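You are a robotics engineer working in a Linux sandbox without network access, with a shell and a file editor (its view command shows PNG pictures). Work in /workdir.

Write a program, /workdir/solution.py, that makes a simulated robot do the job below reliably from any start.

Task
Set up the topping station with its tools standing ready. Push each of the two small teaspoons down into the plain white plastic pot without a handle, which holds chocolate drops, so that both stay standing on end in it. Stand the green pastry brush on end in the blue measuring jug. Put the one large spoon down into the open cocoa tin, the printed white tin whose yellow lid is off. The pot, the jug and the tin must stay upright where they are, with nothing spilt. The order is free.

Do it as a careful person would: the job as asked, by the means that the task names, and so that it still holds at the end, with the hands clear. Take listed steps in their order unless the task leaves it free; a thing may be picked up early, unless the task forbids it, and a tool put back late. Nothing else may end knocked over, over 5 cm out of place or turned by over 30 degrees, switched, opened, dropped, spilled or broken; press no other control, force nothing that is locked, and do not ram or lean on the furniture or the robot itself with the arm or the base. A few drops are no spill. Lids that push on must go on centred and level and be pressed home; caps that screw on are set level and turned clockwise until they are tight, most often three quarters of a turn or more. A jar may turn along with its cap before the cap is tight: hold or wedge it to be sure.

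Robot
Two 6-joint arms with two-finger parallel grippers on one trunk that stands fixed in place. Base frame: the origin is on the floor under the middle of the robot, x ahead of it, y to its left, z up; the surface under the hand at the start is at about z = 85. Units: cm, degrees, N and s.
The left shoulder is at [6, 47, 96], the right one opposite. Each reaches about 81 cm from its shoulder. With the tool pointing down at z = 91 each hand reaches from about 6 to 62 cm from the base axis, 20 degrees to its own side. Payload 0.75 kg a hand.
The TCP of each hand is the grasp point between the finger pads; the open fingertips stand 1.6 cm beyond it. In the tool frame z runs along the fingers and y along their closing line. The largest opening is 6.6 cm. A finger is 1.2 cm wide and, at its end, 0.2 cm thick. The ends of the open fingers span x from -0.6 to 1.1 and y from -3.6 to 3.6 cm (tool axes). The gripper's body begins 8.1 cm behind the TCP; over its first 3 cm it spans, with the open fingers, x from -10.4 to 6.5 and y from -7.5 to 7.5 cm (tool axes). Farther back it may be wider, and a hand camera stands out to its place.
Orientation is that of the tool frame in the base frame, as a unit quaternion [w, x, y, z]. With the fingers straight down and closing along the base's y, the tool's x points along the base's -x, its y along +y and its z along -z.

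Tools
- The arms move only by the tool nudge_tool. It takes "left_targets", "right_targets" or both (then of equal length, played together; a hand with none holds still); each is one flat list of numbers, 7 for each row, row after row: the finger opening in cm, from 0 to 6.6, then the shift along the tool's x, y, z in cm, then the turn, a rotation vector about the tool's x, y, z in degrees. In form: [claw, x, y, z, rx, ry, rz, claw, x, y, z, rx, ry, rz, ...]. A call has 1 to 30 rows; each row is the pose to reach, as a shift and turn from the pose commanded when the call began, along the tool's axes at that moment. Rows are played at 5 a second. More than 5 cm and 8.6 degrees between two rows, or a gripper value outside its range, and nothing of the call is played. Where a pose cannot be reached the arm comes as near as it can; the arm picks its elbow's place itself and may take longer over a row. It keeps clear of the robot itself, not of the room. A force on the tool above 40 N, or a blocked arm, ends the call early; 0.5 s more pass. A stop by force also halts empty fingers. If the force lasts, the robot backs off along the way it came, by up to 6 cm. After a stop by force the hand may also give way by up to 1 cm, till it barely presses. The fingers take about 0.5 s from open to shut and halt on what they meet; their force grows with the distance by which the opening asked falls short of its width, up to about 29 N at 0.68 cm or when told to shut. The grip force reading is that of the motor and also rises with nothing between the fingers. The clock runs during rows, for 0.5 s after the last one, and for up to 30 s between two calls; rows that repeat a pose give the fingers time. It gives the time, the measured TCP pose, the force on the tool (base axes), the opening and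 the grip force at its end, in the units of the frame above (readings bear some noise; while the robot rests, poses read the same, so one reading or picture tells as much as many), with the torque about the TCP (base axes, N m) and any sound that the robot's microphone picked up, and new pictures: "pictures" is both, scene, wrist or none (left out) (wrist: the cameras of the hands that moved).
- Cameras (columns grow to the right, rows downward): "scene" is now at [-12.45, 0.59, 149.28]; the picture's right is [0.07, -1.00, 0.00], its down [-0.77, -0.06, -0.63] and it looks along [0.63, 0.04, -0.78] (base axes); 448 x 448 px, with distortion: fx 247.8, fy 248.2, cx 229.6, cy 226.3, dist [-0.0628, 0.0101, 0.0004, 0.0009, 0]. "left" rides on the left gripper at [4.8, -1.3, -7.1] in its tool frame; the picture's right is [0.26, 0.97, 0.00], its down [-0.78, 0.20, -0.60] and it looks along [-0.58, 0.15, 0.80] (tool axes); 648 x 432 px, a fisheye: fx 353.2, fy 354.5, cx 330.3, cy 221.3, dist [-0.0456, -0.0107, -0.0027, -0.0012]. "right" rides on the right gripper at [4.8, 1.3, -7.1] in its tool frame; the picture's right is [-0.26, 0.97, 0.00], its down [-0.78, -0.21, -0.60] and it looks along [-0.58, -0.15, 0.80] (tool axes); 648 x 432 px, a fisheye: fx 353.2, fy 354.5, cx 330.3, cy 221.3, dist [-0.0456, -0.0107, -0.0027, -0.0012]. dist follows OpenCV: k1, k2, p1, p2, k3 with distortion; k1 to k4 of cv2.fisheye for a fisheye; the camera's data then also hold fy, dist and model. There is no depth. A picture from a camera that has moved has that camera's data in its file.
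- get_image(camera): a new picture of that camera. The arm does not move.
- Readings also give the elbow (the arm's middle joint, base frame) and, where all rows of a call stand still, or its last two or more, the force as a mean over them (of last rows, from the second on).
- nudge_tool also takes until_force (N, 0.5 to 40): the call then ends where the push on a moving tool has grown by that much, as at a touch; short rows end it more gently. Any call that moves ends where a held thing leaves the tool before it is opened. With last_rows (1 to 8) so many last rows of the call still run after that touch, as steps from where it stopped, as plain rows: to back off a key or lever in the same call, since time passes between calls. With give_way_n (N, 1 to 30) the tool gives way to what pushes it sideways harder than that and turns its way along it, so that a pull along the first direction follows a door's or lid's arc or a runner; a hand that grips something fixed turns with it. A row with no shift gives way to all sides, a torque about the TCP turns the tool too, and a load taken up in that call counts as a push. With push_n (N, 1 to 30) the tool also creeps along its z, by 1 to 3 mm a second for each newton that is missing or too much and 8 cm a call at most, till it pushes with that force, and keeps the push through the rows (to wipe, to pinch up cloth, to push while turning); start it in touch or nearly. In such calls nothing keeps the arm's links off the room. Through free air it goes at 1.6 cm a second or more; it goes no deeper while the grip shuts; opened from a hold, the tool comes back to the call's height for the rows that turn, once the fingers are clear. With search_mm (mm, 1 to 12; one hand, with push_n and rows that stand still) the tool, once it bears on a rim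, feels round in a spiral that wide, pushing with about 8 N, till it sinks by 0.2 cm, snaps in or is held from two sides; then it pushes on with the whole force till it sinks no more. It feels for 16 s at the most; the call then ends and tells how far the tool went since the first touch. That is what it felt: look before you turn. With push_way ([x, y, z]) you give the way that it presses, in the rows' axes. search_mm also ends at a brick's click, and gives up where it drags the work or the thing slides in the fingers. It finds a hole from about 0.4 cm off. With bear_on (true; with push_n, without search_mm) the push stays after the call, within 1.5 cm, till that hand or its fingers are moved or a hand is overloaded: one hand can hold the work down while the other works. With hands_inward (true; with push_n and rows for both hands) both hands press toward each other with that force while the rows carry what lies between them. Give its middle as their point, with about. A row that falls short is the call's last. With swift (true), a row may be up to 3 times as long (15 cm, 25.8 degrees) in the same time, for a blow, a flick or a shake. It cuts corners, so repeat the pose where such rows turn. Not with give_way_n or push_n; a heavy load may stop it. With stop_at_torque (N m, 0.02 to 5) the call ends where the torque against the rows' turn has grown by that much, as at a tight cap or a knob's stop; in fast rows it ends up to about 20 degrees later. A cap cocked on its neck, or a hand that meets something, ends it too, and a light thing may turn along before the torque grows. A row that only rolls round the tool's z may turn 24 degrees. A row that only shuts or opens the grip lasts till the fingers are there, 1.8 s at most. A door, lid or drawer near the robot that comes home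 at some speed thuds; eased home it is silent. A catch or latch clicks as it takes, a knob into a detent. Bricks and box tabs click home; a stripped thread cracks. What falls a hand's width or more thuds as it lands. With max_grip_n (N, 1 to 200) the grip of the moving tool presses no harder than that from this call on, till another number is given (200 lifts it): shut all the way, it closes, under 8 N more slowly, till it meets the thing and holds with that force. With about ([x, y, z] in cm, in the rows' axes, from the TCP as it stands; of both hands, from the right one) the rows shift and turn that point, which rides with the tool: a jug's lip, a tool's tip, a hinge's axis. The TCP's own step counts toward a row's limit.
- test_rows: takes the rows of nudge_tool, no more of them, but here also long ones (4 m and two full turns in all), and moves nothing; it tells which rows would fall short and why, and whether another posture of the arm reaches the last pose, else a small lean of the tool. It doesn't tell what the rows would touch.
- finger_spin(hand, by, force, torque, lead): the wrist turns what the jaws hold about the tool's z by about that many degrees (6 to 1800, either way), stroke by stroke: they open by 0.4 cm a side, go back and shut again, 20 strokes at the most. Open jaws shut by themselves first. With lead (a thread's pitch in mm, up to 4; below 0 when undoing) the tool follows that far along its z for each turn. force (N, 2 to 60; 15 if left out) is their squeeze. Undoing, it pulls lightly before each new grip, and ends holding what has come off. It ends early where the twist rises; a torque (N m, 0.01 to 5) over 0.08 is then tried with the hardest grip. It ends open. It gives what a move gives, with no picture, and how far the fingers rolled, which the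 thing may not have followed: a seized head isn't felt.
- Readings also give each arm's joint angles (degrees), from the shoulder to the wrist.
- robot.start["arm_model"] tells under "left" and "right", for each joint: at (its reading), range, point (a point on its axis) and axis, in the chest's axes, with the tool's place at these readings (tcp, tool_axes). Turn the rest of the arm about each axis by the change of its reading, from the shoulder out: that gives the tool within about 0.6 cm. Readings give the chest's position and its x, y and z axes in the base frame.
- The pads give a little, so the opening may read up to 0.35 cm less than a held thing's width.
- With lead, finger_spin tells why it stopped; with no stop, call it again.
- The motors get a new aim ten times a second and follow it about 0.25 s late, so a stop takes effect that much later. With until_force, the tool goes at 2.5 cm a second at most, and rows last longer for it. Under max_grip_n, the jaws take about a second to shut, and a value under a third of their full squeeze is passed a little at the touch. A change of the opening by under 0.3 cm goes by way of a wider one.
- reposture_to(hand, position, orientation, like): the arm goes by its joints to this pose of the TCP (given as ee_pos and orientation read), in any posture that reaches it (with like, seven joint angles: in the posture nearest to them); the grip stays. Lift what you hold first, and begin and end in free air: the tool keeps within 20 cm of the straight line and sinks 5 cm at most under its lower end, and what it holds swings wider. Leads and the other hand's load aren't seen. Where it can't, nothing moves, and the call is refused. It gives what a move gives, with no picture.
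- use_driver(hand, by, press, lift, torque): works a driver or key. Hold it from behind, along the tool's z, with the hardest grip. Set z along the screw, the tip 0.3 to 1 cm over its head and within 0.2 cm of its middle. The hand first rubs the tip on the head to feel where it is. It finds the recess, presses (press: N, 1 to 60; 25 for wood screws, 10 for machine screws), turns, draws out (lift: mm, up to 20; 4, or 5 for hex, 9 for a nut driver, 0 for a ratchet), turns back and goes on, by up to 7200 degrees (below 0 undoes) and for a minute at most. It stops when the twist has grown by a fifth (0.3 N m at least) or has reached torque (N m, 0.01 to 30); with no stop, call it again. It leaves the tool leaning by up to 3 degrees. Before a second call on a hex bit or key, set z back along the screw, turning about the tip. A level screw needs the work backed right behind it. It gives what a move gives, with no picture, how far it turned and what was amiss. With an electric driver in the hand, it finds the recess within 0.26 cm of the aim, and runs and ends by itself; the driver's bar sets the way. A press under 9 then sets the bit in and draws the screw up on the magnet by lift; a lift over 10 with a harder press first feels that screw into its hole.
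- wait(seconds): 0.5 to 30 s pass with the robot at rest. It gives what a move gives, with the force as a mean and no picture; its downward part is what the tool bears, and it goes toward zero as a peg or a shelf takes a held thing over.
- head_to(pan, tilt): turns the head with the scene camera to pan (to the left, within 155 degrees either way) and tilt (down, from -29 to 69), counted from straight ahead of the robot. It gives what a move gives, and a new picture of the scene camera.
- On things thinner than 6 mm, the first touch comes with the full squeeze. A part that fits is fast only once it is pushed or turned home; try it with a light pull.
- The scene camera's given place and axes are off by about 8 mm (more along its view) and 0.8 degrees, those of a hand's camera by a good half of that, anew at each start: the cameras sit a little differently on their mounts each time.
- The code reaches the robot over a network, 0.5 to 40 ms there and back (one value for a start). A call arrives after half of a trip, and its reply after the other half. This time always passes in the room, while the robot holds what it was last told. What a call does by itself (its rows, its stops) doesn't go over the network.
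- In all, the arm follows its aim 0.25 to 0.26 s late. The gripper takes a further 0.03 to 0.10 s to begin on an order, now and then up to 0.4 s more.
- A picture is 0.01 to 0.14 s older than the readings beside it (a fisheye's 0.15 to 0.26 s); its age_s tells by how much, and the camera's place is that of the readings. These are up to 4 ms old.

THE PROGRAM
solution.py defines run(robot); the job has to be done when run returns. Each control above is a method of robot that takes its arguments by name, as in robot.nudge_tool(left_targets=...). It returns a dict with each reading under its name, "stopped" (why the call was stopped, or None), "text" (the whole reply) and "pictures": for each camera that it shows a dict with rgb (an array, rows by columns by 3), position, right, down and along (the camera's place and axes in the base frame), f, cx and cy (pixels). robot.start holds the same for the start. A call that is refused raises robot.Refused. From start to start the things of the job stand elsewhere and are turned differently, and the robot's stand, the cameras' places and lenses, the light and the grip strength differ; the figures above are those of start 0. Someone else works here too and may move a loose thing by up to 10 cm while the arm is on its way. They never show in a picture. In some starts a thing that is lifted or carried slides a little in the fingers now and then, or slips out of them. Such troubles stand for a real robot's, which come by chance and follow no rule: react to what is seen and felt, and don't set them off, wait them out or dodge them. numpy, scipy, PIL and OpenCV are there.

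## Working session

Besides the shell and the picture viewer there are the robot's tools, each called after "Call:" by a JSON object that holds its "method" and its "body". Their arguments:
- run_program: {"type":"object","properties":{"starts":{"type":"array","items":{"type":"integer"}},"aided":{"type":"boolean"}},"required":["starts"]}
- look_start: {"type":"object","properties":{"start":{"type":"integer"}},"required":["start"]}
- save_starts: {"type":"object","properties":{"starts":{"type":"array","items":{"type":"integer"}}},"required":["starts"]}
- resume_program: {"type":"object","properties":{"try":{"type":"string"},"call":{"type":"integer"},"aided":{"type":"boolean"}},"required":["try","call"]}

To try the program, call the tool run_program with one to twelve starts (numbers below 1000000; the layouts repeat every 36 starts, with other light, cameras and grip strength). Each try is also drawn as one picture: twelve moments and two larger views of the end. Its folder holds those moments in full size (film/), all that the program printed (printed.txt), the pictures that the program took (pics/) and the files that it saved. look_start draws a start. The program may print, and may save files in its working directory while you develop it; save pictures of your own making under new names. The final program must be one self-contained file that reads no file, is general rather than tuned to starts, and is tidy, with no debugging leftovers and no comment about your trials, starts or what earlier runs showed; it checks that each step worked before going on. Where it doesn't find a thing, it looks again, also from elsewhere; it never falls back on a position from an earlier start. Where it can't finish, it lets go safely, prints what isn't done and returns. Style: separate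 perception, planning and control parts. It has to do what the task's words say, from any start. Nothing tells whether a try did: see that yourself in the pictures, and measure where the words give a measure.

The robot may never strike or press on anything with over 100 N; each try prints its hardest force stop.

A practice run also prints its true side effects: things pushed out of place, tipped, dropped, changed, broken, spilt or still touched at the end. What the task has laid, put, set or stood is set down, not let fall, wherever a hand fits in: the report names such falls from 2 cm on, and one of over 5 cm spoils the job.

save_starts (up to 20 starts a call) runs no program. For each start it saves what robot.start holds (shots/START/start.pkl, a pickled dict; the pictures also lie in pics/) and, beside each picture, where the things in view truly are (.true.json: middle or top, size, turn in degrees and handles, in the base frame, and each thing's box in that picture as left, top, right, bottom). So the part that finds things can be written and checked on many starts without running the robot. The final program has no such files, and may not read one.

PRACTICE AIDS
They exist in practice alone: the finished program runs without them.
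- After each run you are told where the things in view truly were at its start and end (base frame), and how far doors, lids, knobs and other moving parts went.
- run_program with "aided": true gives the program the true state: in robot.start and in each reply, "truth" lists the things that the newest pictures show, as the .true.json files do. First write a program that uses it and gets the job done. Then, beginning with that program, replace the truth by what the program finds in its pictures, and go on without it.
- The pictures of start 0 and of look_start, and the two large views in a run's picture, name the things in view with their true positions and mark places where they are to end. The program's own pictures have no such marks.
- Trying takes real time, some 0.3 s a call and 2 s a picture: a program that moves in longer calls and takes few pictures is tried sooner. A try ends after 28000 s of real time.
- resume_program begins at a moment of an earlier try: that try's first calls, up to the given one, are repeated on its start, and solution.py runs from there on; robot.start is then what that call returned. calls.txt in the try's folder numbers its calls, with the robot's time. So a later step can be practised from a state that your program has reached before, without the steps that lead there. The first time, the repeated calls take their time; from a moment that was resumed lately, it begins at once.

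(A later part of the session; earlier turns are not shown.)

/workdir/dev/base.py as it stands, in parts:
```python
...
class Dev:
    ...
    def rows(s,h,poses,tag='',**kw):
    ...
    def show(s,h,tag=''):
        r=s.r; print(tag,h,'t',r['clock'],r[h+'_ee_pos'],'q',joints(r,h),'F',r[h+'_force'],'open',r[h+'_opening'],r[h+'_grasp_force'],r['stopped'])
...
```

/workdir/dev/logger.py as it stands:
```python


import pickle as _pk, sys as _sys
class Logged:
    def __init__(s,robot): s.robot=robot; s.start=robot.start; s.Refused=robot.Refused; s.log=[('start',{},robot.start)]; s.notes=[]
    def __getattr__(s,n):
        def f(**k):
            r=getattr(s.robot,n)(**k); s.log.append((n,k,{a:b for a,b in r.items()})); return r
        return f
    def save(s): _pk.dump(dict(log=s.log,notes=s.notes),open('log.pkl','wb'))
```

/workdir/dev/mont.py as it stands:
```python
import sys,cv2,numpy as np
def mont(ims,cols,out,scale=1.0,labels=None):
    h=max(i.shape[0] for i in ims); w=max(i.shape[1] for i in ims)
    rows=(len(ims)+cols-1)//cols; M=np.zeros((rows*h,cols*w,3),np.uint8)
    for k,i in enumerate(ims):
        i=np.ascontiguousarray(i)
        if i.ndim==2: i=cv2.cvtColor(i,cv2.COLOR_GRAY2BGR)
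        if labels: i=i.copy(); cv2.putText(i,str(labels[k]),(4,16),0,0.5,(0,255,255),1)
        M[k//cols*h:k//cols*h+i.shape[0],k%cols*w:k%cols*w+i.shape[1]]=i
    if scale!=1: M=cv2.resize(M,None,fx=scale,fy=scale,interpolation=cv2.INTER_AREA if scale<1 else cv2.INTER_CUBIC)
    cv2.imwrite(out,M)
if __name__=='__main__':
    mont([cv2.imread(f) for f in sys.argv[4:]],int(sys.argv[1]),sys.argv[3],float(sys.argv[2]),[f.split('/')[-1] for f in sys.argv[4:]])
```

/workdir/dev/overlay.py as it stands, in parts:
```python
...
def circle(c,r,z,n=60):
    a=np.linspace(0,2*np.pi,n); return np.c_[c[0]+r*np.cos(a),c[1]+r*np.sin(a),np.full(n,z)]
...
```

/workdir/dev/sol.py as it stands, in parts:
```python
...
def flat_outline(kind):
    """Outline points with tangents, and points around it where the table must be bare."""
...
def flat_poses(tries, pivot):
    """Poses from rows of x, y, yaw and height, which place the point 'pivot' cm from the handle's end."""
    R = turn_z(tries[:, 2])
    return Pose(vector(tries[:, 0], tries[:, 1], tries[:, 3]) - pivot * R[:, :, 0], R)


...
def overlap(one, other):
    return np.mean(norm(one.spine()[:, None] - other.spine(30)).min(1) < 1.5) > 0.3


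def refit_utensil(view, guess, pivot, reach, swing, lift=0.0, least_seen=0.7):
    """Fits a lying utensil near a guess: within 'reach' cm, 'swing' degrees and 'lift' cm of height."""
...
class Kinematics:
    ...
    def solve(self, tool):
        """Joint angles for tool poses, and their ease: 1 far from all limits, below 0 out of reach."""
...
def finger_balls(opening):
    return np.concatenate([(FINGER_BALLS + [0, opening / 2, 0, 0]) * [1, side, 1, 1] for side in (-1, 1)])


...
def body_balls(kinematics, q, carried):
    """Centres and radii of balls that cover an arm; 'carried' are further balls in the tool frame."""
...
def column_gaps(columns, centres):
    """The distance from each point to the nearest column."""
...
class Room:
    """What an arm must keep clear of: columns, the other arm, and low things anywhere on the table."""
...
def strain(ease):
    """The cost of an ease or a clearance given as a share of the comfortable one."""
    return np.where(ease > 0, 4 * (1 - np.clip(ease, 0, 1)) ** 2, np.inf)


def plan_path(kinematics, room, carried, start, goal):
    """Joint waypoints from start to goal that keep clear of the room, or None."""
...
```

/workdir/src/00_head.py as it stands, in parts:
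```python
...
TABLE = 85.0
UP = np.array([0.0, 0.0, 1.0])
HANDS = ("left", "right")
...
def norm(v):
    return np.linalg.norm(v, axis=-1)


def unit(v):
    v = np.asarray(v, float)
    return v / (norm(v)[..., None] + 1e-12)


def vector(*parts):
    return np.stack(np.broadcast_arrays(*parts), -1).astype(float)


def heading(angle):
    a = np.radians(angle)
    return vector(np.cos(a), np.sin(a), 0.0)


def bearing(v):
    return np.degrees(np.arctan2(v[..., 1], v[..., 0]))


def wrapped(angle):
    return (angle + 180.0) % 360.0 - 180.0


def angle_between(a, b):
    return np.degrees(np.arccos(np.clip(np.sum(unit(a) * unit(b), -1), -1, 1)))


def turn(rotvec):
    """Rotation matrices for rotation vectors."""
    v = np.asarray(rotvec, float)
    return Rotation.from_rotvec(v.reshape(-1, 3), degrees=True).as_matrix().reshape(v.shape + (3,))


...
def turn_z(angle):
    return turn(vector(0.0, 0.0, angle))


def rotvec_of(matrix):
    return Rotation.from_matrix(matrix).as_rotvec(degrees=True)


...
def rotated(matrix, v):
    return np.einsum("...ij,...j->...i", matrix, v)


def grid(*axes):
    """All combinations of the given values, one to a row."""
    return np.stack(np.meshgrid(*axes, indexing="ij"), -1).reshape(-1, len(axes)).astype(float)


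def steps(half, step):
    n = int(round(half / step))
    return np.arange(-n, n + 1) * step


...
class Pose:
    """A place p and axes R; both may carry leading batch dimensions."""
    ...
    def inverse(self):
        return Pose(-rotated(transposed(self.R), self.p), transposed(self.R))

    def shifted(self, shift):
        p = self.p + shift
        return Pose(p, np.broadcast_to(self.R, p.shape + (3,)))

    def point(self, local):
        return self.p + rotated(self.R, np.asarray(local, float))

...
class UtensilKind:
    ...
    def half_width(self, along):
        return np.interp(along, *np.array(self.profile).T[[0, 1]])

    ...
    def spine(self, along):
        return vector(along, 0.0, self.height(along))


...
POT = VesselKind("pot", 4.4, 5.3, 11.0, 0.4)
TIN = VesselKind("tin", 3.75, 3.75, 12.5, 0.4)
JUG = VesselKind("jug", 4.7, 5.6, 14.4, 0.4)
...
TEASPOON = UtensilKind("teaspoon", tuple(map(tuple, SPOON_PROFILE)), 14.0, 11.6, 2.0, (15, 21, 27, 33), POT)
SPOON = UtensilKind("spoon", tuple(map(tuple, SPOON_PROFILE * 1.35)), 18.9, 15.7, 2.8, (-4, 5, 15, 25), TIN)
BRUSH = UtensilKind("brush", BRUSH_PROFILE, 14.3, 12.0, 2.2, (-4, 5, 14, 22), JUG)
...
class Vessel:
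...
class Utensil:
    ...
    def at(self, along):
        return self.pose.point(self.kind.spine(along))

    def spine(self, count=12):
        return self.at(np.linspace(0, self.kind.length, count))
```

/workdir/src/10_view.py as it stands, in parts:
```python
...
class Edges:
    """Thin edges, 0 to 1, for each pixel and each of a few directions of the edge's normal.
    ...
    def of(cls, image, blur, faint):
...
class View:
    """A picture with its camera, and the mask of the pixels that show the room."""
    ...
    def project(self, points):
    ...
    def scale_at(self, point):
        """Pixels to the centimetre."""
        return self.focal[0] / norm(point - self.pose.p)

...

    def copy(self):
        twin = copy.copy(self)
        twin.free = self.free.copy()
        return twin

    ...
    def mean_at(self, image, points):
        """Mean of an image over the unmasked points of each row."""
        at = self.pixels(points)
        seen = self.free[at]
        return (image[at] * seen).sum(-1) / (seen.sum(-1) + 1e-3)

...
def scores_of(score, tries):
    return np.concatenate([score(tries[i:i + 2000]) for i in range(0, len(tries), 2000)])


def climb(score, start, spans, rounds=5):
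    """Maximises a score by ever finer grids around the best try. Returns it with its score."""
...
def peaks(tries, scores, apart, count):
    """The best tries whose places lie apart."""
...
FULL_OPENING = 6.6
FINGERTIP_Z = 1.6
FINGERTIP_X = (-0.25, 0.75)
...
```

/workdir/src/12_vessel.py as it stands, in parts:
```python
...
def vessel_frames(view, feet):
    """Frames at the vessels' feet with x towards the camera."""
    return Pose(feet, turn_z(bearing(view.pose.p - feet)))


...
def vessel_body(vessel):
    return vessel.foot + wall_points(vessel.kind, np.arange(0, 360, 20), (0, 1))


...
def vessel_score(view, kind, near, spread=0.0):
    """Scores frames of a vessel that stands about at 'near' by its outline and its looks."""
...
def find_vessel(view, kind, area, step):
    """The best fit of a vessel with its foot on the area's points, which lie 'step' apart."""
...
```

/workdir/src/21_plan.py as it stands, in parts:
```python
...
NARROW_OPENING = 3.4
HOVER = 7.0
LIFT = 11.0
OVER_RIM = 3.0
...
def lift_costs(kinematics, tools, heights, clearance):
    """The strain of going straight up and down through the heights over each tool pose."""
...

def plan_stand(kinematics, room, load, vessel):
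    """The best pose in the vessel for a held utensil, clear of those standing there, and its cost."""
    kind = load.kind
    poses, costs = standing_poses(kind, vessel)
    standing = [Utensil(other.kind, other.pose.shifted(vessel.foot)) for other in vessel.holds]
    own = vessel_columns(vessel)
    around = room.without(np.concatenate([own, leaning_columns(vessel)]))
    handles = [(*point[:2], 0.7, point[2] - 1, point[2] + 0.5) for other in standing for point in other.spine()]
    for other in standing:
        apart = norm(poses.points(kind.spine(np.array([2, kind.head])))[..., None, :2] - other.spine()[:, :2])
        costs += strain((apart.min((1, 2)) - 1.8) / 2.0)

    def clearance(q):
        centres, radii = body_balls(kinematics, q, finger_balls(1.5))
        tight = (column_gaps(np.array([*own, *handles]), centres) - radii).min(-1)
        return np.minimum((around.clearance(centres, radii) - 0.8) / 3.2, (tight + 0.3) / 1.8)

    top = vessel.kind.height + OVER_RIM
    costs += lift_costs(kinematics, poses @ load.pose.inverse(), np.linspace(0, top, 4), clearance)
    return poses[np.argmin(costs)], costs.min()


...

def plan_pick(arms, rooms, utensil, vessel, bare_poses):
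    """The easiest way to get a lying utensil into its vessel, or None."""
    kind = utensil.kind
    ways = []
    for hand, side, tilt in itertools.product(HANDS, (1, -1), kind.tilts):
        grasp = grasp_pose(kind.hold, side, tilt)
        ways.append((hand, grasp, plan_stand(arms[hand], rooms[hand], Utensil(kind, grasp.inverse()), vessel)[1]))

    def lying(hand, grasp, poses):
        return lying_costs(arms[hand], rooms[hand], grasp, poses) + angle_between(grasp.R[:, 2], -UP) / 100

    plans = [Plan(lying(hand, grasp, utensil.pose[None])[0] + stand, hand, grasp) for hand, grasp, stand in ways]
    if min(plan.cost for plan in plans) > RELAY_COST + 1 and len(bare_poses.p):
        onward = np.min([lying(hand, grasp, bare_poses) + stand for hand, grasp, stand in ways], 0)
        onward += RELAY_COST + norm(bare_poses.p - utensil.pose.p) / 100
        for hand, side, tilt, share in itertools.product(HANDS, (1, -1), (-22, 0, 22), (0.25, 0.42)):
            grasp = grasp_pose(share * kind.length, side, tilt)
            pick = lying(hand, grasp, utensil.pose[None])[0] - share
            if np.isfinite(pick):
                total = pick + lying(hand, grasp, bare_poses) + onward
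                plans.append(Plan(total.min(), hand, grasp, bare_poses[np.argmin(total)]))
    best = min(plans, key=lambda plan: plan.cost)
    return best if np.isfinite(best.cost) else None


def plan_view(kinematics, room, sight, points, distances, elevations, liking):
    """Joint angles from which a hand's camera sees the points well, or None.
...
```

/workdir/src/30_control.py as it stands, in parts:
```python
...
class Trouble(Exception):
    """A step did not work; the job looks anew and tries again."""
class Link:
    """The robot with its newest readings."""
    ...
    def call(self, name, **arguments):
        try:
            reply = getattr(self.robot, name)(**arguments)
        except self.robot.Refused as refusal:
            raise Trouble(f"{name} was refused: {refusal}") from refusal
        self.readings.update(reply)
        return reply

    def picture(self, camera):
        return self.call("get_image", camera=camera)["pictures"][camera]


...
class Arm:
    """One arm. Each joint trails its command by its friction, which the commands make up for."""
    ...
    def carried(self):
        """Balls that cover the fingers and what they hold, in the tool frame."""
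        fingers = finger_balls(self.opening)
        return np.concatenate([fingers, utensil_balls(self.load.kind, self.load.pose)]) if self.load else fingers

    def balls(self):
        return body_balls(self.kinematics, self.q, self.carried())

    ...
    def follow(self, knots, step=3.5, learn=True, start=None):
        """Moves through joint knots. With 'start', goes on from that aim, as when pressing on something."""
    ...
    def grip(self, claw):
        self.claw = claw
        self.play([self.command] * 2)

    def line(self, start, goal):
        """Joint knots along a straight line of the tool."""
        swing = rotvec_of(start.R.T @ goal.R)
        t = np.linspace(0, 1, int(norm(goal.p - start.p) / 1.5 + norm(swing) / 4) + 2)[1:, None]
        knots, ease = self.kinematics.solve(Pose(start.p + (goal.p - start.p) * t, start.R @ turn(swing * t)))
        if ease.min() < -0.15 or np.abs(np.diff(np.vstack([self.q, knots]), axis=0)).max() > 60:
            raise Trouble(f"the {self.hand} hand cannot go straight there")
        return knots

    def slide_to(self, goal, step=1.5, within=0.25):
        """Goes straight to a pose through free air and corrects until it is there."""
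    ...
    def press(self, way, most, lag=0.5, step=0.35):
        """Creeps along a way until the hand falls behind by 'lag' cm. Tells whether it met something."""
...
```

```bash
cd /workdir; cat >> src/12_vessel.py <<'EOF'


def align_view(view, vessel, reach):
    """Moves the camera so that the vessel in its picture is where it is believed. Returns the fit's score."""
    base = vessel_frames(view, vessel.foot)
    ray = unit(vessel.mouth - view.pose.p)
    axes = np.array([base.R[:, 1], np.cross(ray, base.R[:, 1]), ray])

    def frames(rows):
        R = turn(rows[:, 3:] @ base.R.T[:2]) @ base.R
        return Pose(vessel.mouth + rows[:, :3] @ axes - R[:, :, 2] * vessel.kind.height, R)

    def scoring(spread):
        score = vessel_score(view, vessel.kind, vessel.foot, spread * view.scale_at(vessel.mouth))
        return lambda rows: score(frames(rows))

    coarse, fine = scoring(0.4), scoring(0)
    tries = grid(steps(reach, 0.6), steps(reach, 0.6), (-3, 0, 3), (-4, 0, 4), (-4, 0, 4))
    starts = [climb(coarse, start, (0.5, 0.5, 2, 3, 3), 4)[0] for start in peaks(tries, scores_of(coarse, tries), 1.0, 4)]
    best, score = max((climb(fine, start, (0.25, 0.25, 1.2, 2, 2), 7) for start in starts), key=lambda fit: fit[1])
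    view.pose = base @ frames(best[None])[0].inverse() @ view.pose
    return score
EOF
cat > src/13_held.py <<'EOF'


# ======================================================================================
# Perception: a utensil in the hand, over its vessel
# ======================================================================================

def held_outline(utensil, eye):
    """Points on the outline of a utensil below the fingers, and points around it, in its own frame."""
    kind = utensil.kind
    sideways = unit(np.cross(utensil.pose.inverse().point(eye), (1, 0, 0)))
    along = np.linspace(kind.hold + 3, kind.length - 0.2, 20)
    width = kind.half_width(along)
    depth = np.maximum(0.33 * (width - 0.3), 0.08)
    middle = kind.spine(along) - np.outer(depth, UP) * (kind is not BRUSH)
    half = np.hypot(width * sideways[1], depth * sideways[2])[:, None]
    end = middle[-1] + np.outer((-0.6, -0.2, 0.2, 0.6), sideways) * half[-1]
    outline = [middle + half * sideways, middle - half * sideways, end]
    around = [(middle + way * (half + 1.0) * sideways)[1::2] for way in (1, -1)]
    around += [end + (beyond, 0, 0) for beyond in (1.1, 1.7)]
    return np.concatenate(outline), np.concatenate(around)


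def held_score(view, before, guess):
    """Scores poses of a utensil by what has changed since an earlier view from the same place."""
    changed = Edges.of(view.light - before.light, view.blur, 0.012).any
    images = (changed, cv2.GaussianBlur(changed, (0, 0), 0.3 * view.scale_at(guess.tip)))
    outline, around = held_outline(guess, view.pose.p)
    view = view.copy()
    view.free &= before.free

    def score(poses, coarse):
        return view.mean_at(images[coarse], poses.points(outline)) - view.mean_at(images[coarse], poses.points(around))
    return score


def fit_held(pairs, guess):
    """Fits a held utensil to pairs of views, each of now and of before it came. Gives each pair's score too."""
    scores = [held_score(view, before, guess) for view, before in pairs]
    pivot = guess.kind.spine(guess.kind.hold)

    def poses(rows):
        R = turn(vector(rows[:, 3], rows[:, 4], 0)) @ guess.pose.R
        return Pose(guess.pose.point(pivot) + rows[:, :3] - rotated(R, pivot), R)

    def total(coarse):
        return lambda rows: (sum(score(poses(rows), coarse) for score in scores)
                             - 0.012 * np.sum((rows / [2, 2, 1.2, 8, 8]) ** 2, -1))

    tries = grid(steps(4.2, 0.7), steps(4.2, 0.7), steps(2, 1), steps(15, 7.5), steps(15, 7.5))
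    starts = [climb(total(True), start, (0.5, 0.5, 0.7, 5, 5), 5)[0]
              for start in peaks(tries, scores_of(total(True), tries), 1.0, 4)]
    best = max((climb(total(False), start, (0.3, 0.3, 0.3, 2, 2)) for start in starts), key=lambda fit: fit[1])[0]
    found = poses(best[None])
    return Utensil(guess.kind, found[0]), [float(score(found, False)[0]) for score in scores]
EOF
cat > src/40_job.py <<'EOF'


# ======================================================================================
# Control: the steps of the job
# ======================================================================================

PARKED = np.array([0, -45, 105, 0, 110, 0.0])
HEAD_TILT = 44


class Job:
    def __init__(self, robot):
        self.link = Link(robot)
        self.arms = {hand: Arm(self.link, hand) for hand in HANDS}
        self.table = Table()
        self.background = None

    def other(self, arm):
        return next(other for other in self.arms.values() if other is not arm)

    def room(self, arm):
        return Room(self.table.columns(), self.other(arm).balls())

    def travel(self, arm, goal):
        """Takes an arm to joint angles, around whatever is in the way."""
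        path = plan_path(arm.kinematics, self.room(arm), arm.carried(), arm.q, goal)
        if path is None:
            raise Trouble(f"the {arm.hand} arm finds no free way")
        arm.follow(path, 2.5 if arm.load else 3.5)

    def travel_to(self, arm, pose):
        q, ease = arm.kinematics.solve(pose)
        if ease < -0.1:
            raise Trouble(f"the {arm.hand} hand does not reach there")
        self.travel(arm, q)

    def park(self, arm):
        if np.abs(arm.q - PARKED).max() > 8:
            self.travel(arm, PARKED)

    def scene_view(self):
        """A picture of the scene camera with the arms masked."""
        view = View(self.link.picture("scene"), 2)
        view.pose = view.pose.shifted(self.table.shift)
        for arm in self.arms.values():
            view.hide_balls(*body_balls(arm.kinematics, arm.q, finger_balls(arm.opening)), 2.0)
        return view

    # ---------------------------------------------------------------- taking up and laying down

    def look_at(self, arm, utensil, grasp):
        """Finds a lying utensil anew with the hand's camera, from above the vessels."""
        over = arm.kinematics.solve((utensil.pose @ grasp).shifted(UP * HOVER))[0]

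        def liking(q, eyes):
            return norm((q - over) * [2, 1, 1, 0.7, 1, 0.5]) / 25

        q = plan_view(arm.kinematics, self.room(arm), arm.sight, utensil.spine(), (27, 33), (55, 70, 85), liking)
        if q is None:
            raise Trouble(f"the {utensil.kind.name} cannot be looked at")
        self.travel(arm, q)
        return self.refind(arm, utensil, utensil.kind.outlined / 2, reach=6, swing=12.5, lift=1.5)

    def refind(self, arm, utensil, pivot, **search):
        seen = refit_utensil(arm.view(), utensil, pivot, **search)
        if seen.score < 0.2:
            raise Trouble(f"the {utensil.kind.name} is not where it was")
        return seen

    def take(self, arm, utensil, grasp):
        """Takes a lying utensil and lifts it."""
        hold = grasp.point((0, 0, FINGERTIP_Z))[0]
        arm.grip(FULL_OPENING)
        seen = self.look_at(arm, utensil, grasp)
        self.table.correct(seen.middle - utensil.middle)
        seen.pose.p[2] = TABLE
        self.travel_to(arm, (seen.pose @ grasp).shifted(UP * HOVER))
        seen = self.refind(arm, seen, hold, reach=3, swing=10, lift=1.2, least_seen=0.3)
        seen.pose.p[2] = TABLE
        arm.slide_to((seen.pose @ grasp).shifted(UP * 2.5))
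        seen = self.refind(arm, seen, hold, reach=1.5, swing=5, lift=1.2, least_seen=0.25)
        arm.grip(NARROW_OPENING)
        for attempt in range(3):
            seen.pose.p[2] = arm.fingertip_height() - 2.5 if attempt == 0 else seen.pose.p[2]
            arm.slide_to((seen.pose @ grasp).shifted(UP * 1.8))
            if not arm.press(-UP, 4.5):
                raise Trouble("the fingers do not find the table")
            seen.pose.p[2] = arm.fingertip_height()
            seen = self.refind(arm, seen, hold, reach=1.5, swing=5, least_seen=0.2)
            miss = (seen.pose.inverse() @ arm.tool).p - grasp.p
            if abs(miss[0]) < 0.35 and abs(miss[1]) < 0.6:
                break
            arm.slide_to(arm.tool.shifted(UP * 1.8))
        else:
            raise Trouble(f"the fingers do not get around the {utensil.kind.name}")
        arm.grip(0)
        arm.load = Utensil(utensil.kind, grasp.shifted([miss[0], 0, 0]).inverse())
        arm.slide_to(arm.tool.shifted(UP * LIFT), within=1.0)
        self.check_load(arm)

    def check_load(self, arm):
        if arm.opening < 0.15:
            raise Trouble(f"the {arm.load.kind.name} is not in the hand")

    def lay(self, arm, pose):
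        """Lays the held utensil on the table."""
        tool = pose @ arm.load.pose.inverse()
        self.travel_to(arm, tool.shifted(UP * HOVER))
        arm.slide_to(tool.shifted(UP * 2.0))
        arm.press(-UP, 4.5)
        arm.let_go()
        arm.slide_to(tool.shifted(UP * LIFT), within=1.0)

    # ---------------------------------------------------------------- standing a utensil in its vessel

    def standing_tool(self, arm, vessel, near=None):
        """The tool's pose with the held utensil on the vessel's floor."""
        pose, cost = plan_stand(arm.kinematics, self.room(arm), arm.load, vessel, self.background.pose.p, near)
        if not np.isfinite(cost):
            raise Trouble(f"the {arm.load.kind.name} cannot be stood up as it is held")
        return pose @ arm.load.pose.inverse()

    def set_watch(self, arm, vessel, tool):
        """Brings the other hand's camera to where it sees the vessel and the place over it."""
        watcher, rise = self.other(arm), vessel.kind.height + OVER_RIM
        over = Utensil(arm.load.kind, (tool @ arm.load.pose).shifted(UP * rise))
        ends = arm.kinematics.solve(tool.shifted(np.outer((0, rise), UP)))[0]
        centres, radii = body_balls(arm.kinematics, np.array([arm.q, (arm.q + ends[1]) / 2, *ends[1:]]), arm.carried()[:14])
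        room = Room(self.table.columns(), (np.concatenate(centres), np.tile(radii, len(centres))))
        scene_ray = over.tip - self.background.pose.p

        def liking(q, eyes):
            return 2 * strain((90 - np.abs(90 - angle_between(over.tip - eyes, scene_ray)) - 15) / 50)

        points = np.concatenate([vessel_body(vessel)[1::4], over.spine()[4:]])
        q = plan_view(watcher.kinematics, room, watcher.sight, points, (34, 42, 50, 60), (15, 27, 39, 51), liking)
        if q is None:
            raise Trouble(f"the {vessel.kind.name} cannot be watched")
        watcher.grip(FULL_OPENING)
        self.travel(watcher, q)
        return watcher.view()

    def measure_over(self, arm, vessel, before):
        """Measures the held utensil against the vessel; corrects the grip's model and gives the vessel's true place."""
        watch, scene = self.other(arm).view(), self.scene_view()
        if self.table.follow_vessels(scene):
            raise Moved()
        if align_view(watch, vessel, 7) < 0.25:
            raise Trouble(f"the {vessel.kind.name} is not seen from the side")
        scene.pose = scene.pose.shifted(vessel.foot - self.table.vessels[vessel.kind].foot)
        guess = Utensil(arm.load.kind, arm.tool @ arm.load.pose)
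        seen, scores = fit_held([(watch, before), (scene, self.background)], guess)
        if scores[0] < 0.25:
            raise Trouble(f"the {guess.kind.name} is not seen in the hand")
        offset = seen.at(guess.kind.hold) - guess.at(guess.kind.hold)
        arm.load = Utensil(guess.kind, arm.tool.inverse() @ seen.pose.shifted(-offset))
        return replace(vessel, foot=vessel.foot - offset)

    def stand(self, arm):
        """Stands the held utensil in its vessel."""
        kind = arm.load.kind
        vessel = self.table.vessels[kind.vessel]
        rise = UP * (vessel.kind.height + OVER_RIM)
        tool = self.standing_tool(arm, vessel)
        before = self.set_watch(arm, vessel, tool)
        self.travel_to(arm, tool.shifted(rise))
        for _ in range(4):
            self.check_load(arm)
            vessel = self.measure_over(arm, vessel, before)
            tool = self.standing_tool(arm, vessel, arm.tool)
            tips = [pose.point(arm.load.tip) for pose in (arm.tool, tool.shifted(rise))]
            arm.slide_to(tool.shifted(rise))
            if norm(tips[0] - tips[1]) < 1.0:
                break
        else:
            raise Trouble(f"the {kind.name} does not get over the {vessel.kind.name}")
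        self.lower(arm, tool)
        placed = Utensil(kind, (arm.tool @ arm.load.pose).shifted(-vessel.foot))
        arm.let_go()
        self.table.vessels[kind.vessel].holds += (placed,)
        arm.slide_to(arm.tool.shifted(UP * 8), within=1.0)

    def lower(self, arm, tool):
        arm.slide_to(tool.shifted(UP * (5.0 if arm.load.kind is TEASPOON else 1.5)), step=1.0)
        arm.press(-UP, arm.tool.p[2] - tool.p[2] + 1.5, lag=0.8 if arm.load.kind is TEASPOON else 0.5)


class Moved(Trouble):
    pass
EOF
cat > src/14_table.py <<'EOF'


# ======================================================================================
# Perception: what is on the table
# ======================================================================================

class Table:
    """The things as the scene camera shows them, shifted by what the hands have found of its error."""

    def __init__(self):
        self.vessels = {}
        self.lying = []
        self.shift = np.zeros(3)

    def correct(self, offset):
        offset = offset * [1, 1, 0]
        self.shift = self.shift + offset
        for vessel in self.vessels.values():
            vessel.foot = vessel.foot + offset
        self.lying = [replace(one, pose=one.pose.shifted(offset)) for one in self.lying]

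    def columns(self):
        columns = [cover(vessel) for vessel in self.vessels.values() for cover in (vessel_columns, leaning_columns)]
        return np.concatenate([np.zeros((0, 5)), *columns])

    def follow_vessels(self, view):
        return False

    def bare_poses(self, utensil):
        """Poses in which a utensil could lie clear of everything else."""
        kind = utensil.kind
        poses = flat_poses(grid(np.arange(34, 50, 4), np.arange(-30, 31, 5), np.arange(0, 360, 20), (TABLE,)), kind.length / 2)
        spines = poses.points(kind.spine(np.linspace(0, kind.length, 6)))
        bare = (column_gaps(self.columns(), spines).min(1) > 5) & (spines[..., 0].min(1) > 29)
        for other in self.lying:
            if not overlap(other, utensil):
                bare &= norm(spines[:, :, None] - other.spine()).min((1, 2)) > 5
        return poses[bare]
EOF
python - <<'EOF'
p='/workdir/src/10_view.py'; s=open(p).read()
s=s.replace('''    def copy(self):
''','''    def hide_balls(self, centres, radii, margin):
        for centre, radius in zip(centres, radii):
            if (centre - self.pose.p) @ self.pose.R[:, 2] > 5:
                size = int((radius + margin) * self.scale_at(centre))
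                cv2.circle(self.free, self.project(centre).astype(int), size, 0, -1)

    def copy(self):
''')
open(p,'w').write(s)
p='/workdir/src/30_control.py'; s=open(p).read()
s=s.replace('''    def line(self''','''    def let_go(self):
        self.grip(min(self.opening + 2.2, FULL_OPENING))
        self.load = None

    def fingertip_height(self):
        return self.tool.point(vector(np.mean(FINGERTIP_X) + np.array([-0.55, 0.55]), 0, FINGERTIP_Z))[:, 2].min()

    def line(self''')
open(p,'w').write(s)
p='/workdir/src/21_plan.py'; s=open(p).read()
s=s.replace('''def plan_stand(kinematics, room, load, vessel):
    """The best pose in the vessel for a held utensil, clear of those standing there, and its cost."""
''','''def plan_stand(kinematics, room, load, vessel, eye, near=None):
    """The best pose in the vessel for a held utensil, and its cost.

    The hand should not hide it from the eye, and should rather stay near the given pose.
    """
''')
s=s.replace('''    top = vessel.kind.height + OVER_RIM
    costs += lift_costs(kinematics, poses @ load.pose.inverse(), np.linspace(0, top, 4), clearance)
''','''    tools = poses @ load.pose.inverse()
    costs += 3 * np.maximum(1 - np.abs(wrapped(bearing(tools.R[..., 2]) - bearing(vessel.foot - eye))) / 35, 0)
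    if near is not None:
        costs += (norm(rotvec_of(near.R.T @ tools.R)) / 8) ** 2 + norm((tools.p - near.p)[:, :2]) / 2
    costs += lift_costs(kinematics, tools, np.linspace(0, vessel.kind.height + OVER_RIM, 4), clearance)
''')
s=s.replace("def plan_pick(arms, rooms, utensil, vessel, bare_poses):","def plan_pick(arms, rooms, utensil, vessel, eye, bare_poses):").replace("grasp.inverse()), vessel)[1]))","grasp.inverse()), vessel, eye)[1]))")
open(p,'w').write(s)
EOF
cat > dev/e6.py <<'EOF'
import traceback
np.set_printoptions(precision=2,suppress=True,linewidth=200)
def truth_things(T):
    U=[];V={}
    for t in T:
        c=np.array(t['centre'],float); n=t['name']
        k={'teaspoon':TEASPOON,'spoon':SPOON,'pastry brush':BRUSH}.get(n)
        if k and not (k is BRUSH and c[0]>54) and c[2]<87:
            R=turn_z(t['yaw']); U.append(Utensil(k,Pose(np.array([*c[:2],85])-R[:,0]*k.length/2,R)))
        k={'cocoa tin':TIN,'chocolate drop pot':POT,'measuring jug':JUG}.get(n)
        if k: V[k]=Vessel(k,np.array([*c[:2],85])-(1.5*heading(t['yaw']) if k is JUG else 0),handle_bearings=(t['yaw'],) if k is JUG else ())
    return U,V
def spy(name,show):
    f=globals()[name]
    def g(*a,**k):
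        pre=[copy.copy(x) if isinstance(x,View) else x for x in a]
        r=f(*a,**k); show(r,pre,*a,**k); return r
    globals()[name]=g
def run(robot):
    robot=Logged(robot); job=Job(robot); N=[0]
    def save(view,P,tag):
        im=np.ascontiguousarray((255*(view.rgb[...,::-1]/255.)**0.75).astype(np.uint8))
        for u,v in view.project(P): cv2.circle(im,(int(round(u)),int(round(v))),0 if not view.fisheye else 1,(0,0,255),-1)
        cv2.imwrite(f'd{N[0]:03d}_{tag}.png',im); N[0]+=1
    def s1(r,pre,view,guess,pivot,**k):
        print(f' [{len(robot.log)-1}] refit {r.score:.2f}',r.at(pivot)-guess.at(pivot),round(wrapped(r.yaw-guess.yaw),1)); save(view,r.pose.points(flat_outline(r.kind)[0]),'flat')
    def s2(r,pre,view,v,reach):
        print(f' [{len(robot.log)-1}] align {r:.2f}',(view.pose@pre[0].pose.inverse()).point(v.mouth)-v.mouth,rotvec_of(view.pose.R@pre[0].pose.R.T))
    def s3(r,pre,pairs,guess):
        u,sc=r; print('  held',np.array(sc),u.at(2)-guess.at(2),rotvec_of(u.pose.R@guess.pose.R.T))
        for view,b in pairs:
            v=job.table.vessels[u.kind.vessel]; save(view,u.pose.points(held_outline(u,view.pose.p)[0]),'held')
    spy('refit_utensil',s1); spy('align_view',s2); spy('fit_held',s3)
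    try:
        job.link.call('head_to',pan=0,tilt=HEAD_TILT)
        for kind in KINDS:
          for attempt in range(3):
            for arm in job.arms.values(): job.park(arm)
            job.table.shift=np.zeros(3); job.background=job.scene_view(); U,V=truth_things(job.link.readings['truth'])
            for k,v in V.items():
                if k in job.table.vessels: v.holds=job.table.vessels[k].holds
            job.table.vessels=V; job.table.lying=U
            f=find_vessel(job.background,kind.vessel,V[kind.vessel].foot+grid(steps(4,1),steps(4,1),(0,)),1.0); job.table.shift=V[kind.vessel].foot-f.foot
            job.table.correct=lambda o:None
            u=[u for u in U if u.kind is kind][0]
            plan=plan_pick({h:a.kinematics for h,a in job.arms.items()},{h:job.room(a) for h,a in job.arms.items()},u,V[kind.vessel],job.background.pose.p,job.table.bare_poses(u))
            arm=job.arms[plan.hand]; print(f'[{len(robot.log)-1}]',kind.name,plan.hand,'cost %.1f'%plan.cost,'tilt %.0f'%np.degrees(np.arcsin(plan.grasp.R[0,2])),'side',np.sign(plan.grasp.R[0,0]),'relay' if plan.relay else '')
            job.take(arm,u,plan.grasp); print(f' [{len(robot.log)-1}] taken',arm.opening)
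            if plan.relay: job.lay(arm,plan.relay); continue
            job.stand(arm); v=job.other(arm).view(); save(v,np.zeros((1,3)),'after'); print(f' [{len(robot.log)-1}] stood',[(t['centre'],t['tilt']) for t in job.link.readings['truth'] if t['name'].endswith(kind.name)])
            break
    except Exception: print(traceback.format_exc()[-700:])
    finally: robot.save()
KINDS=(TEASPOON,TEASPOON,SPOON,BRUSH)
EOF
cat dev/logger.py dev/e6.py > dev/x.py; dev/build.sh dev/x.py; python -c "import solution"
```

```text
(no output)
```

Call:
{"method": "run_program", "body": {"starts": [27,35], "aided": true}}

```text
start 27: the program ran to its end; ended at 158 s after 120 calls; force stops 0; side effects: none; picture: runs/009_start27/film.png
truly, at the start (base frame, cm): teaspoon middle [39.5, -1.3, 85.7], turned -9.0 degrees; chocolate drop pot middle [57.9, 4.8, 90.5], turned 179.0 degrees; teaspoon middle [30.7, 13.3, 85.7], turned -11.0 degrees; pastry brush middle [49.0, -8.7, 85.5], turned 0.0 degrees; measuring jug middle [57.2, -28.3, 92.2], turned -12.0 degrees; spoon middle [46.9, 37.5, 85.9], turned 150.0 degrees; cocoa tin middle [64.0, 18.3, 91.3], turned 69.0 degrees; tapered steel bowl middle [57.1, -63.0, 88.0], turned -90.0 degrees
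truly, at the end (base frame, cm): chocolate drop pot middle [57.9, 4.8, 90.5], turned 179.0 degrees; teaspoon middle [30.7, 13.3, 85.7], turned -11.0 degrees; pastry brush middle [49.0, -8.7, 85.5], turned 0.0 degrees; measuring jug middle [57.2, -28.3, 92.2], turned -12.0 degrees; spoon middle [46.9, 37.5, 85.9], turned 150.0 degrees; cocoa tin middle [64.0, 18.3, 91.3], turned 69.0 degrees
[4] teaspoon left cost 1.1 tilt 27 side 1.0 
 [7] refit 0.45 [-0.99 -1.26 -1.04] 3.0
 [9] refit 0.62 [-0.04  0.95 -1.34] -0.9
 [11] refit 0.52 [ 0.07  0.44 -2.35] -0.2
 [21] refit 0.56 [-0.2   0.24  0.  ] 0.6
 [31] refit 0.61 [ 0.68 -0.08  0.  ] -0.3
 [42] refit 0.55 [-0.2  -0.07  0.  ] 1.2
 [44] taken 0.77
 [51] align 0.56 [-0.74 -0.22 -1.17] [-1.43 -2.13 -0.  ]
  held [0.59 0.63] [-0.81 -0.1  -1.69] [-4.27 -3.66 -0.  ]
 [54] align 0.59 [-0.01  1.13 -0.02] [-0.94 -0.85  0.  ]
  held [0.41 0.52] [ 0.56 -0.99  0.02] [4.9  4.44 0.  ]
 [78] stood [([57.0, 0.8, 92.4], 85), ([30.7, 13.3, 85.7], 0)]
[81] teaspoon left cost 1.6 tilt 33 side -1.0 
 [84] refit 0.40 [-1.28 -0.75 -0.93] 2.0
 [86] refit 0.55 [-0.01  0.82 -1.06] 1.0
 [88] refit 0.49 [ 0.04  0.4  -0.85] 0.3
 [99] refit 0.25 [ 1.13 -0.07  0.  ] 0.3
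 [109] refit 0.35 [-1.64  0.23  0.  ] -0.2
 [119] refit 0.27 [-0.52  0.09  0.  ] 0.4
Traceback (most recent call last):
  File "solution.py", line 1458, in run
    job.take(arm,u,plan.grasp); print(f' [{len(robot.log)-1}] taken',arm.opening)
    ~~~~~~~~^^^^^^^^^^^^^^^^^^
  File "solution.py", line 1306, in take
    raise Trouble(f"the fingers do not get around the {utensil.kind.name}")
<run_path>.Trouble: the fingers do not get around the teaspoon

start 35: the program ran to its end; ended at 52 s after 36 calls; force stops 0; side effects: teaspoon is still touched; picture: runs/009_start35/film.png
truly, at the start (base frame, cm): teaspoon middle [36.6, 1.4, 85.7], turned 34.0 degrees; chocolate drop pot middle [54.5, 1.5, 90.5], turned 94.0 degrees; teaspoon middle [36.1, 12.0, 85.7], turned 14.0 degrees; pastry brush middle [28.3, -28.3, 85.5], turned -60.0 degrees; measuring jug middle [60.7, -20.1, 92.2], turned 139.0 degrees; spoon middle [32.2, 22.1, 85.9], turned -23.0 degrees; cocoa tin middle [50.5, 23.3, 91.3], turned 166.0 degrees
truly, at the end (base frame, cm): teaspoon middle [36.9, 1.2, 96.2], turned 37.0 degrees; chocolate drop pot middle [54.5, 1.5, 90.5], turned 94.0 degrees; teaspoon middle [36.1, 12.0, 85.7], turned 14.0 degrees; pastry brush middle [28.3, -28.3, 85.5], turned -60.0 degrees; measuring jug middle [60.7, -20.1, 92.2], turned 139.0 degrees; spoon middle [32.2, 22.1, 85.9], turned -23.0 degrees; cocoa tin middle [50.5, 23.3, 91.3], turned 166.0 degrees
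[4] teaspoon right cost 1.5 tilt 21 side 1.0 
 [8] refit 0.64 [-0.85  1.46  0.28] -1.9
 [10] refit 0.63 [-0.13 -0.83 -2.07] -1.9
 [13] refit 0.66 [ 0.01 -0.75 -2.11] 2.0
 [23] refit 0.61 [ 0.74 -0.02  0.  ] -1.4
 [34] refit 0.59 [0.02 0.1  0.  ] -0.6
Traceback (most recent call last):
  File "solution.py", line 1458, in run
    job.take(arm,u,plan.grasp); print(f' [{len(robot.log)-1}] taken',arm.opening)
    ~~~~~~~~^^^^^^^^^^^^^^^^^^
  File "solution.py", line 1310, in take
    self.check_load(arm)
    ~~~~~~~~~~~~~~~^^^^^
  File "solution.py", line 1314, in check_load
    raise Trouble(f"the {arm.load.kind.name} is not in the hand")
<run_path>.Trouble: the teaspoon is not in the hand
```

```bash
cd /workdir/runs/009_start27; ls; python ../../dev/mont.py 4 0.7 ../../dev/m.png d00[0-9]*.png d01[0-6]*.png
```

```text
calls.txt
d000_flat.png
d001_flat.png
d002_flat.png
d003_flat.png
d004_flat.png
d005_flat.png
d006_held.png
d007_held.png
d008_held.png
d009_held.png
d010_after.png
d011_flat.png
d012_flat.png
d013_flat.png
d014_flat.png
d015_flat.png
d016_flat.png
film
film.png
log.pkl
pics
printed.txt
solution.py
```

View /workdir/dev/m.png

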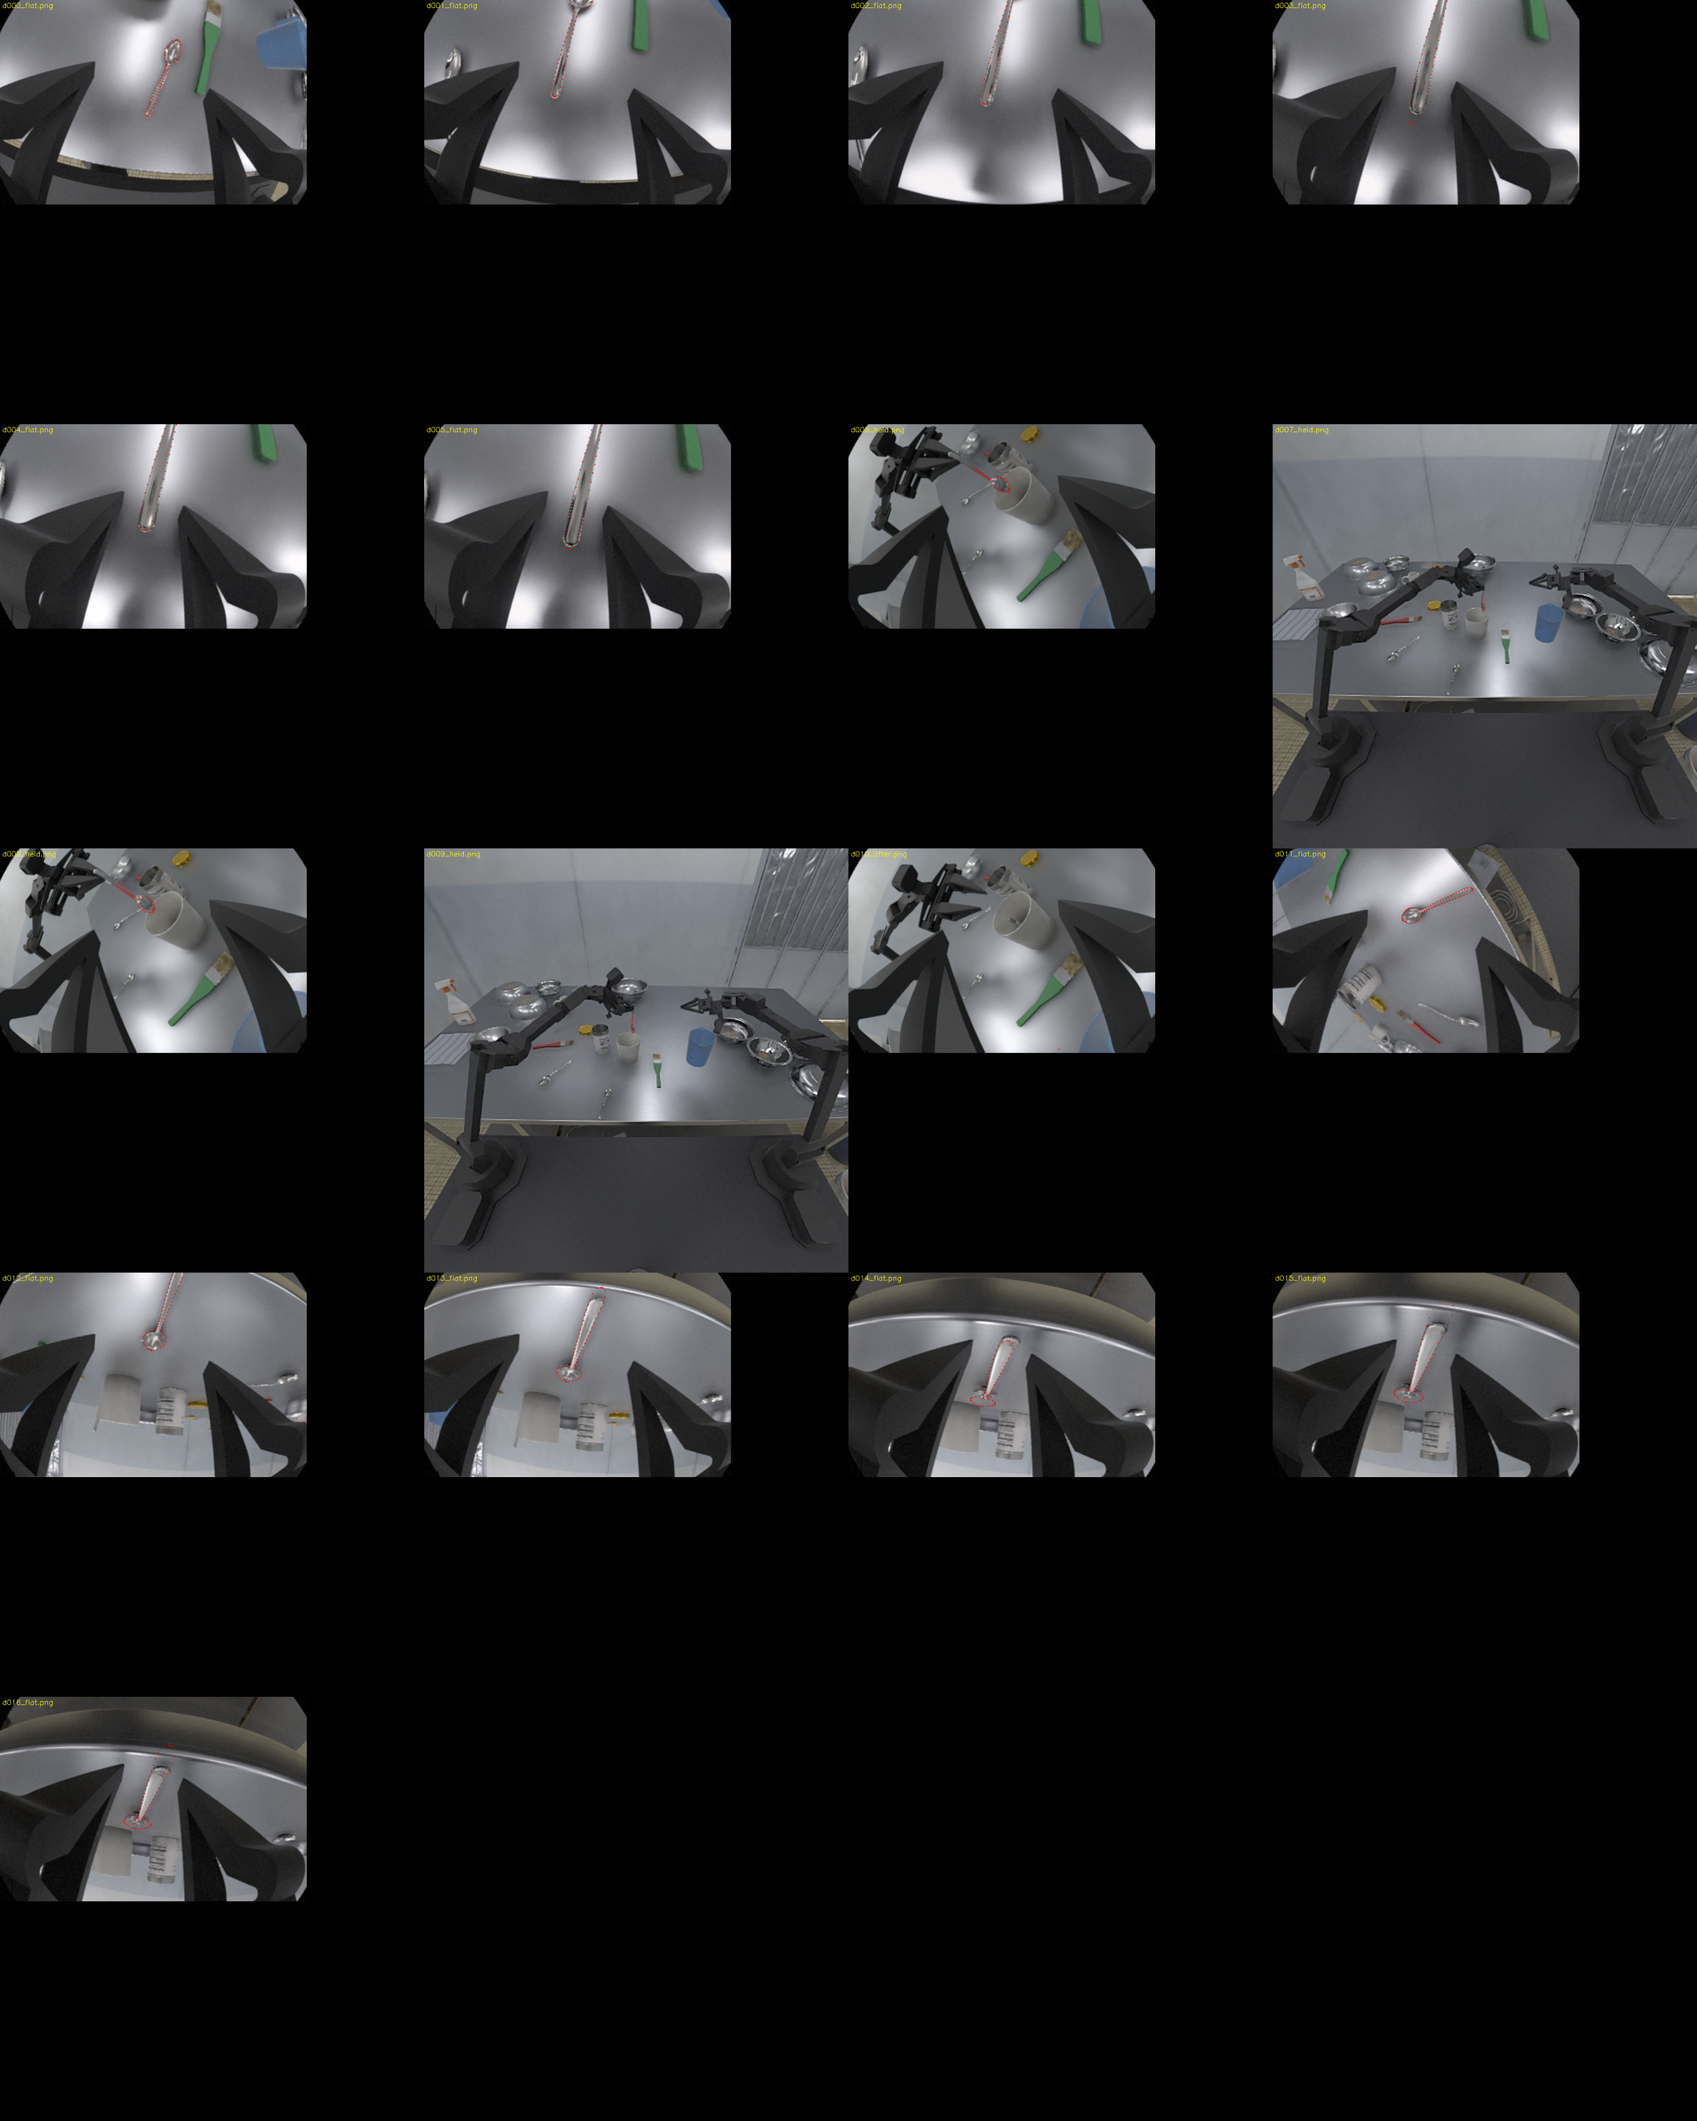

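```bash
cd /workdir/dev; cat > t1.py <<'EOF'
from tools import *
L=pickle.load(open('/workdir/runs/009_start35/log.pkl','rb'))['log']
for i in range(24,len(L)):
    n,k,r=L[i]; print(i,n,r['right_ee_pos'],r['right_opening'],r['right_grasp_force'],r['right_force'])
L=pickle.load(open('/workdir/runs/009_start27/log.pkl','rb'))['log']
for i in list(range(41,46))+list(range(55,79)):
    n,k,r=L[i]; print(i,n,r['left_ee_pos'],r['left_opening'],r['left_force'])
a=cv2.imread('/workdir/runs/009_start35/film.png'); print(a.shape)
ims=[cv2.imread(f'/workdir/runs/009_start27/d{n:03d}_flat.png')[0:300,200:450] for n in (3,5,14,15)]
import glob
ims.append(cv2.imread(sorted(glob.glob('/workdir/runs/009_start35/d*flat.png'))[-1])[0:300,200:450])
mont(ims,5,'m.png',1.5)
EOF
python t1.py; ls ../runs/009_start35/film
```

```text
24 nudge_tool [30.73, -1.95, 88.15] 3.41 0.1 [-0.7, -3.1, -9.7]
25 nudge_tool [30.76, -1.72, 88.45] 3.41 0.1 [-0.1, -3.8, -8.9]
26 nudge_tool [31.45, -1.86, 88.23] 3.41 0.1 [-7.0, -15.8, -1.0]
27 nudge_tool [31.4, -1.81, 88.08] 3.41 0.0 [-0.8, 1.3, 4.8]
28 nudge_tool [31.4, -1.78, 87.74] 3.41 0.0 [-0.3, -0.1, 5.6]
29 nudge_tool [31.49, -1.75, 87.43] 3.41 0.0 [1.2, 4.2, 6.1]
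30 nudge_tool [31.52, -1.78, 87.09] 3.41 0.2 [1.5, 3.6, 6.1]
31 nudge_tool [31.5, -1.81, 86.7] 3.41 0.2 [0.5, 0.6, 5.0]
32 nudge_tool [31.55, -1.75, 86.61] 3.38 0.1 [-0.7, -1.1, 9.6]
33 nudge_tool [31.59, -1.67, 86.6] 3.33 0.0 [-3.2, -1.1, 14.1]
00_0s.png
01_2s.png
02_9s.png
03_9s.png
04_19s.png
05_25s.png
06_25s.png
07_31s.png
08_37s.png
09_42s.png
10_48s.png
11_52s.pngTraceback (most recent call last):
  File "/workdir/dev/t1.py", line 4, in <module>
    n,k,r=L[i]; print(i,n,r['right_ee_pos'],r['right_opening'],r['right_grasp_force'],r['right_force'])
                          ~^^^^^^^^^^^^^^^^
KeyError: 'right_ee_pos'
```

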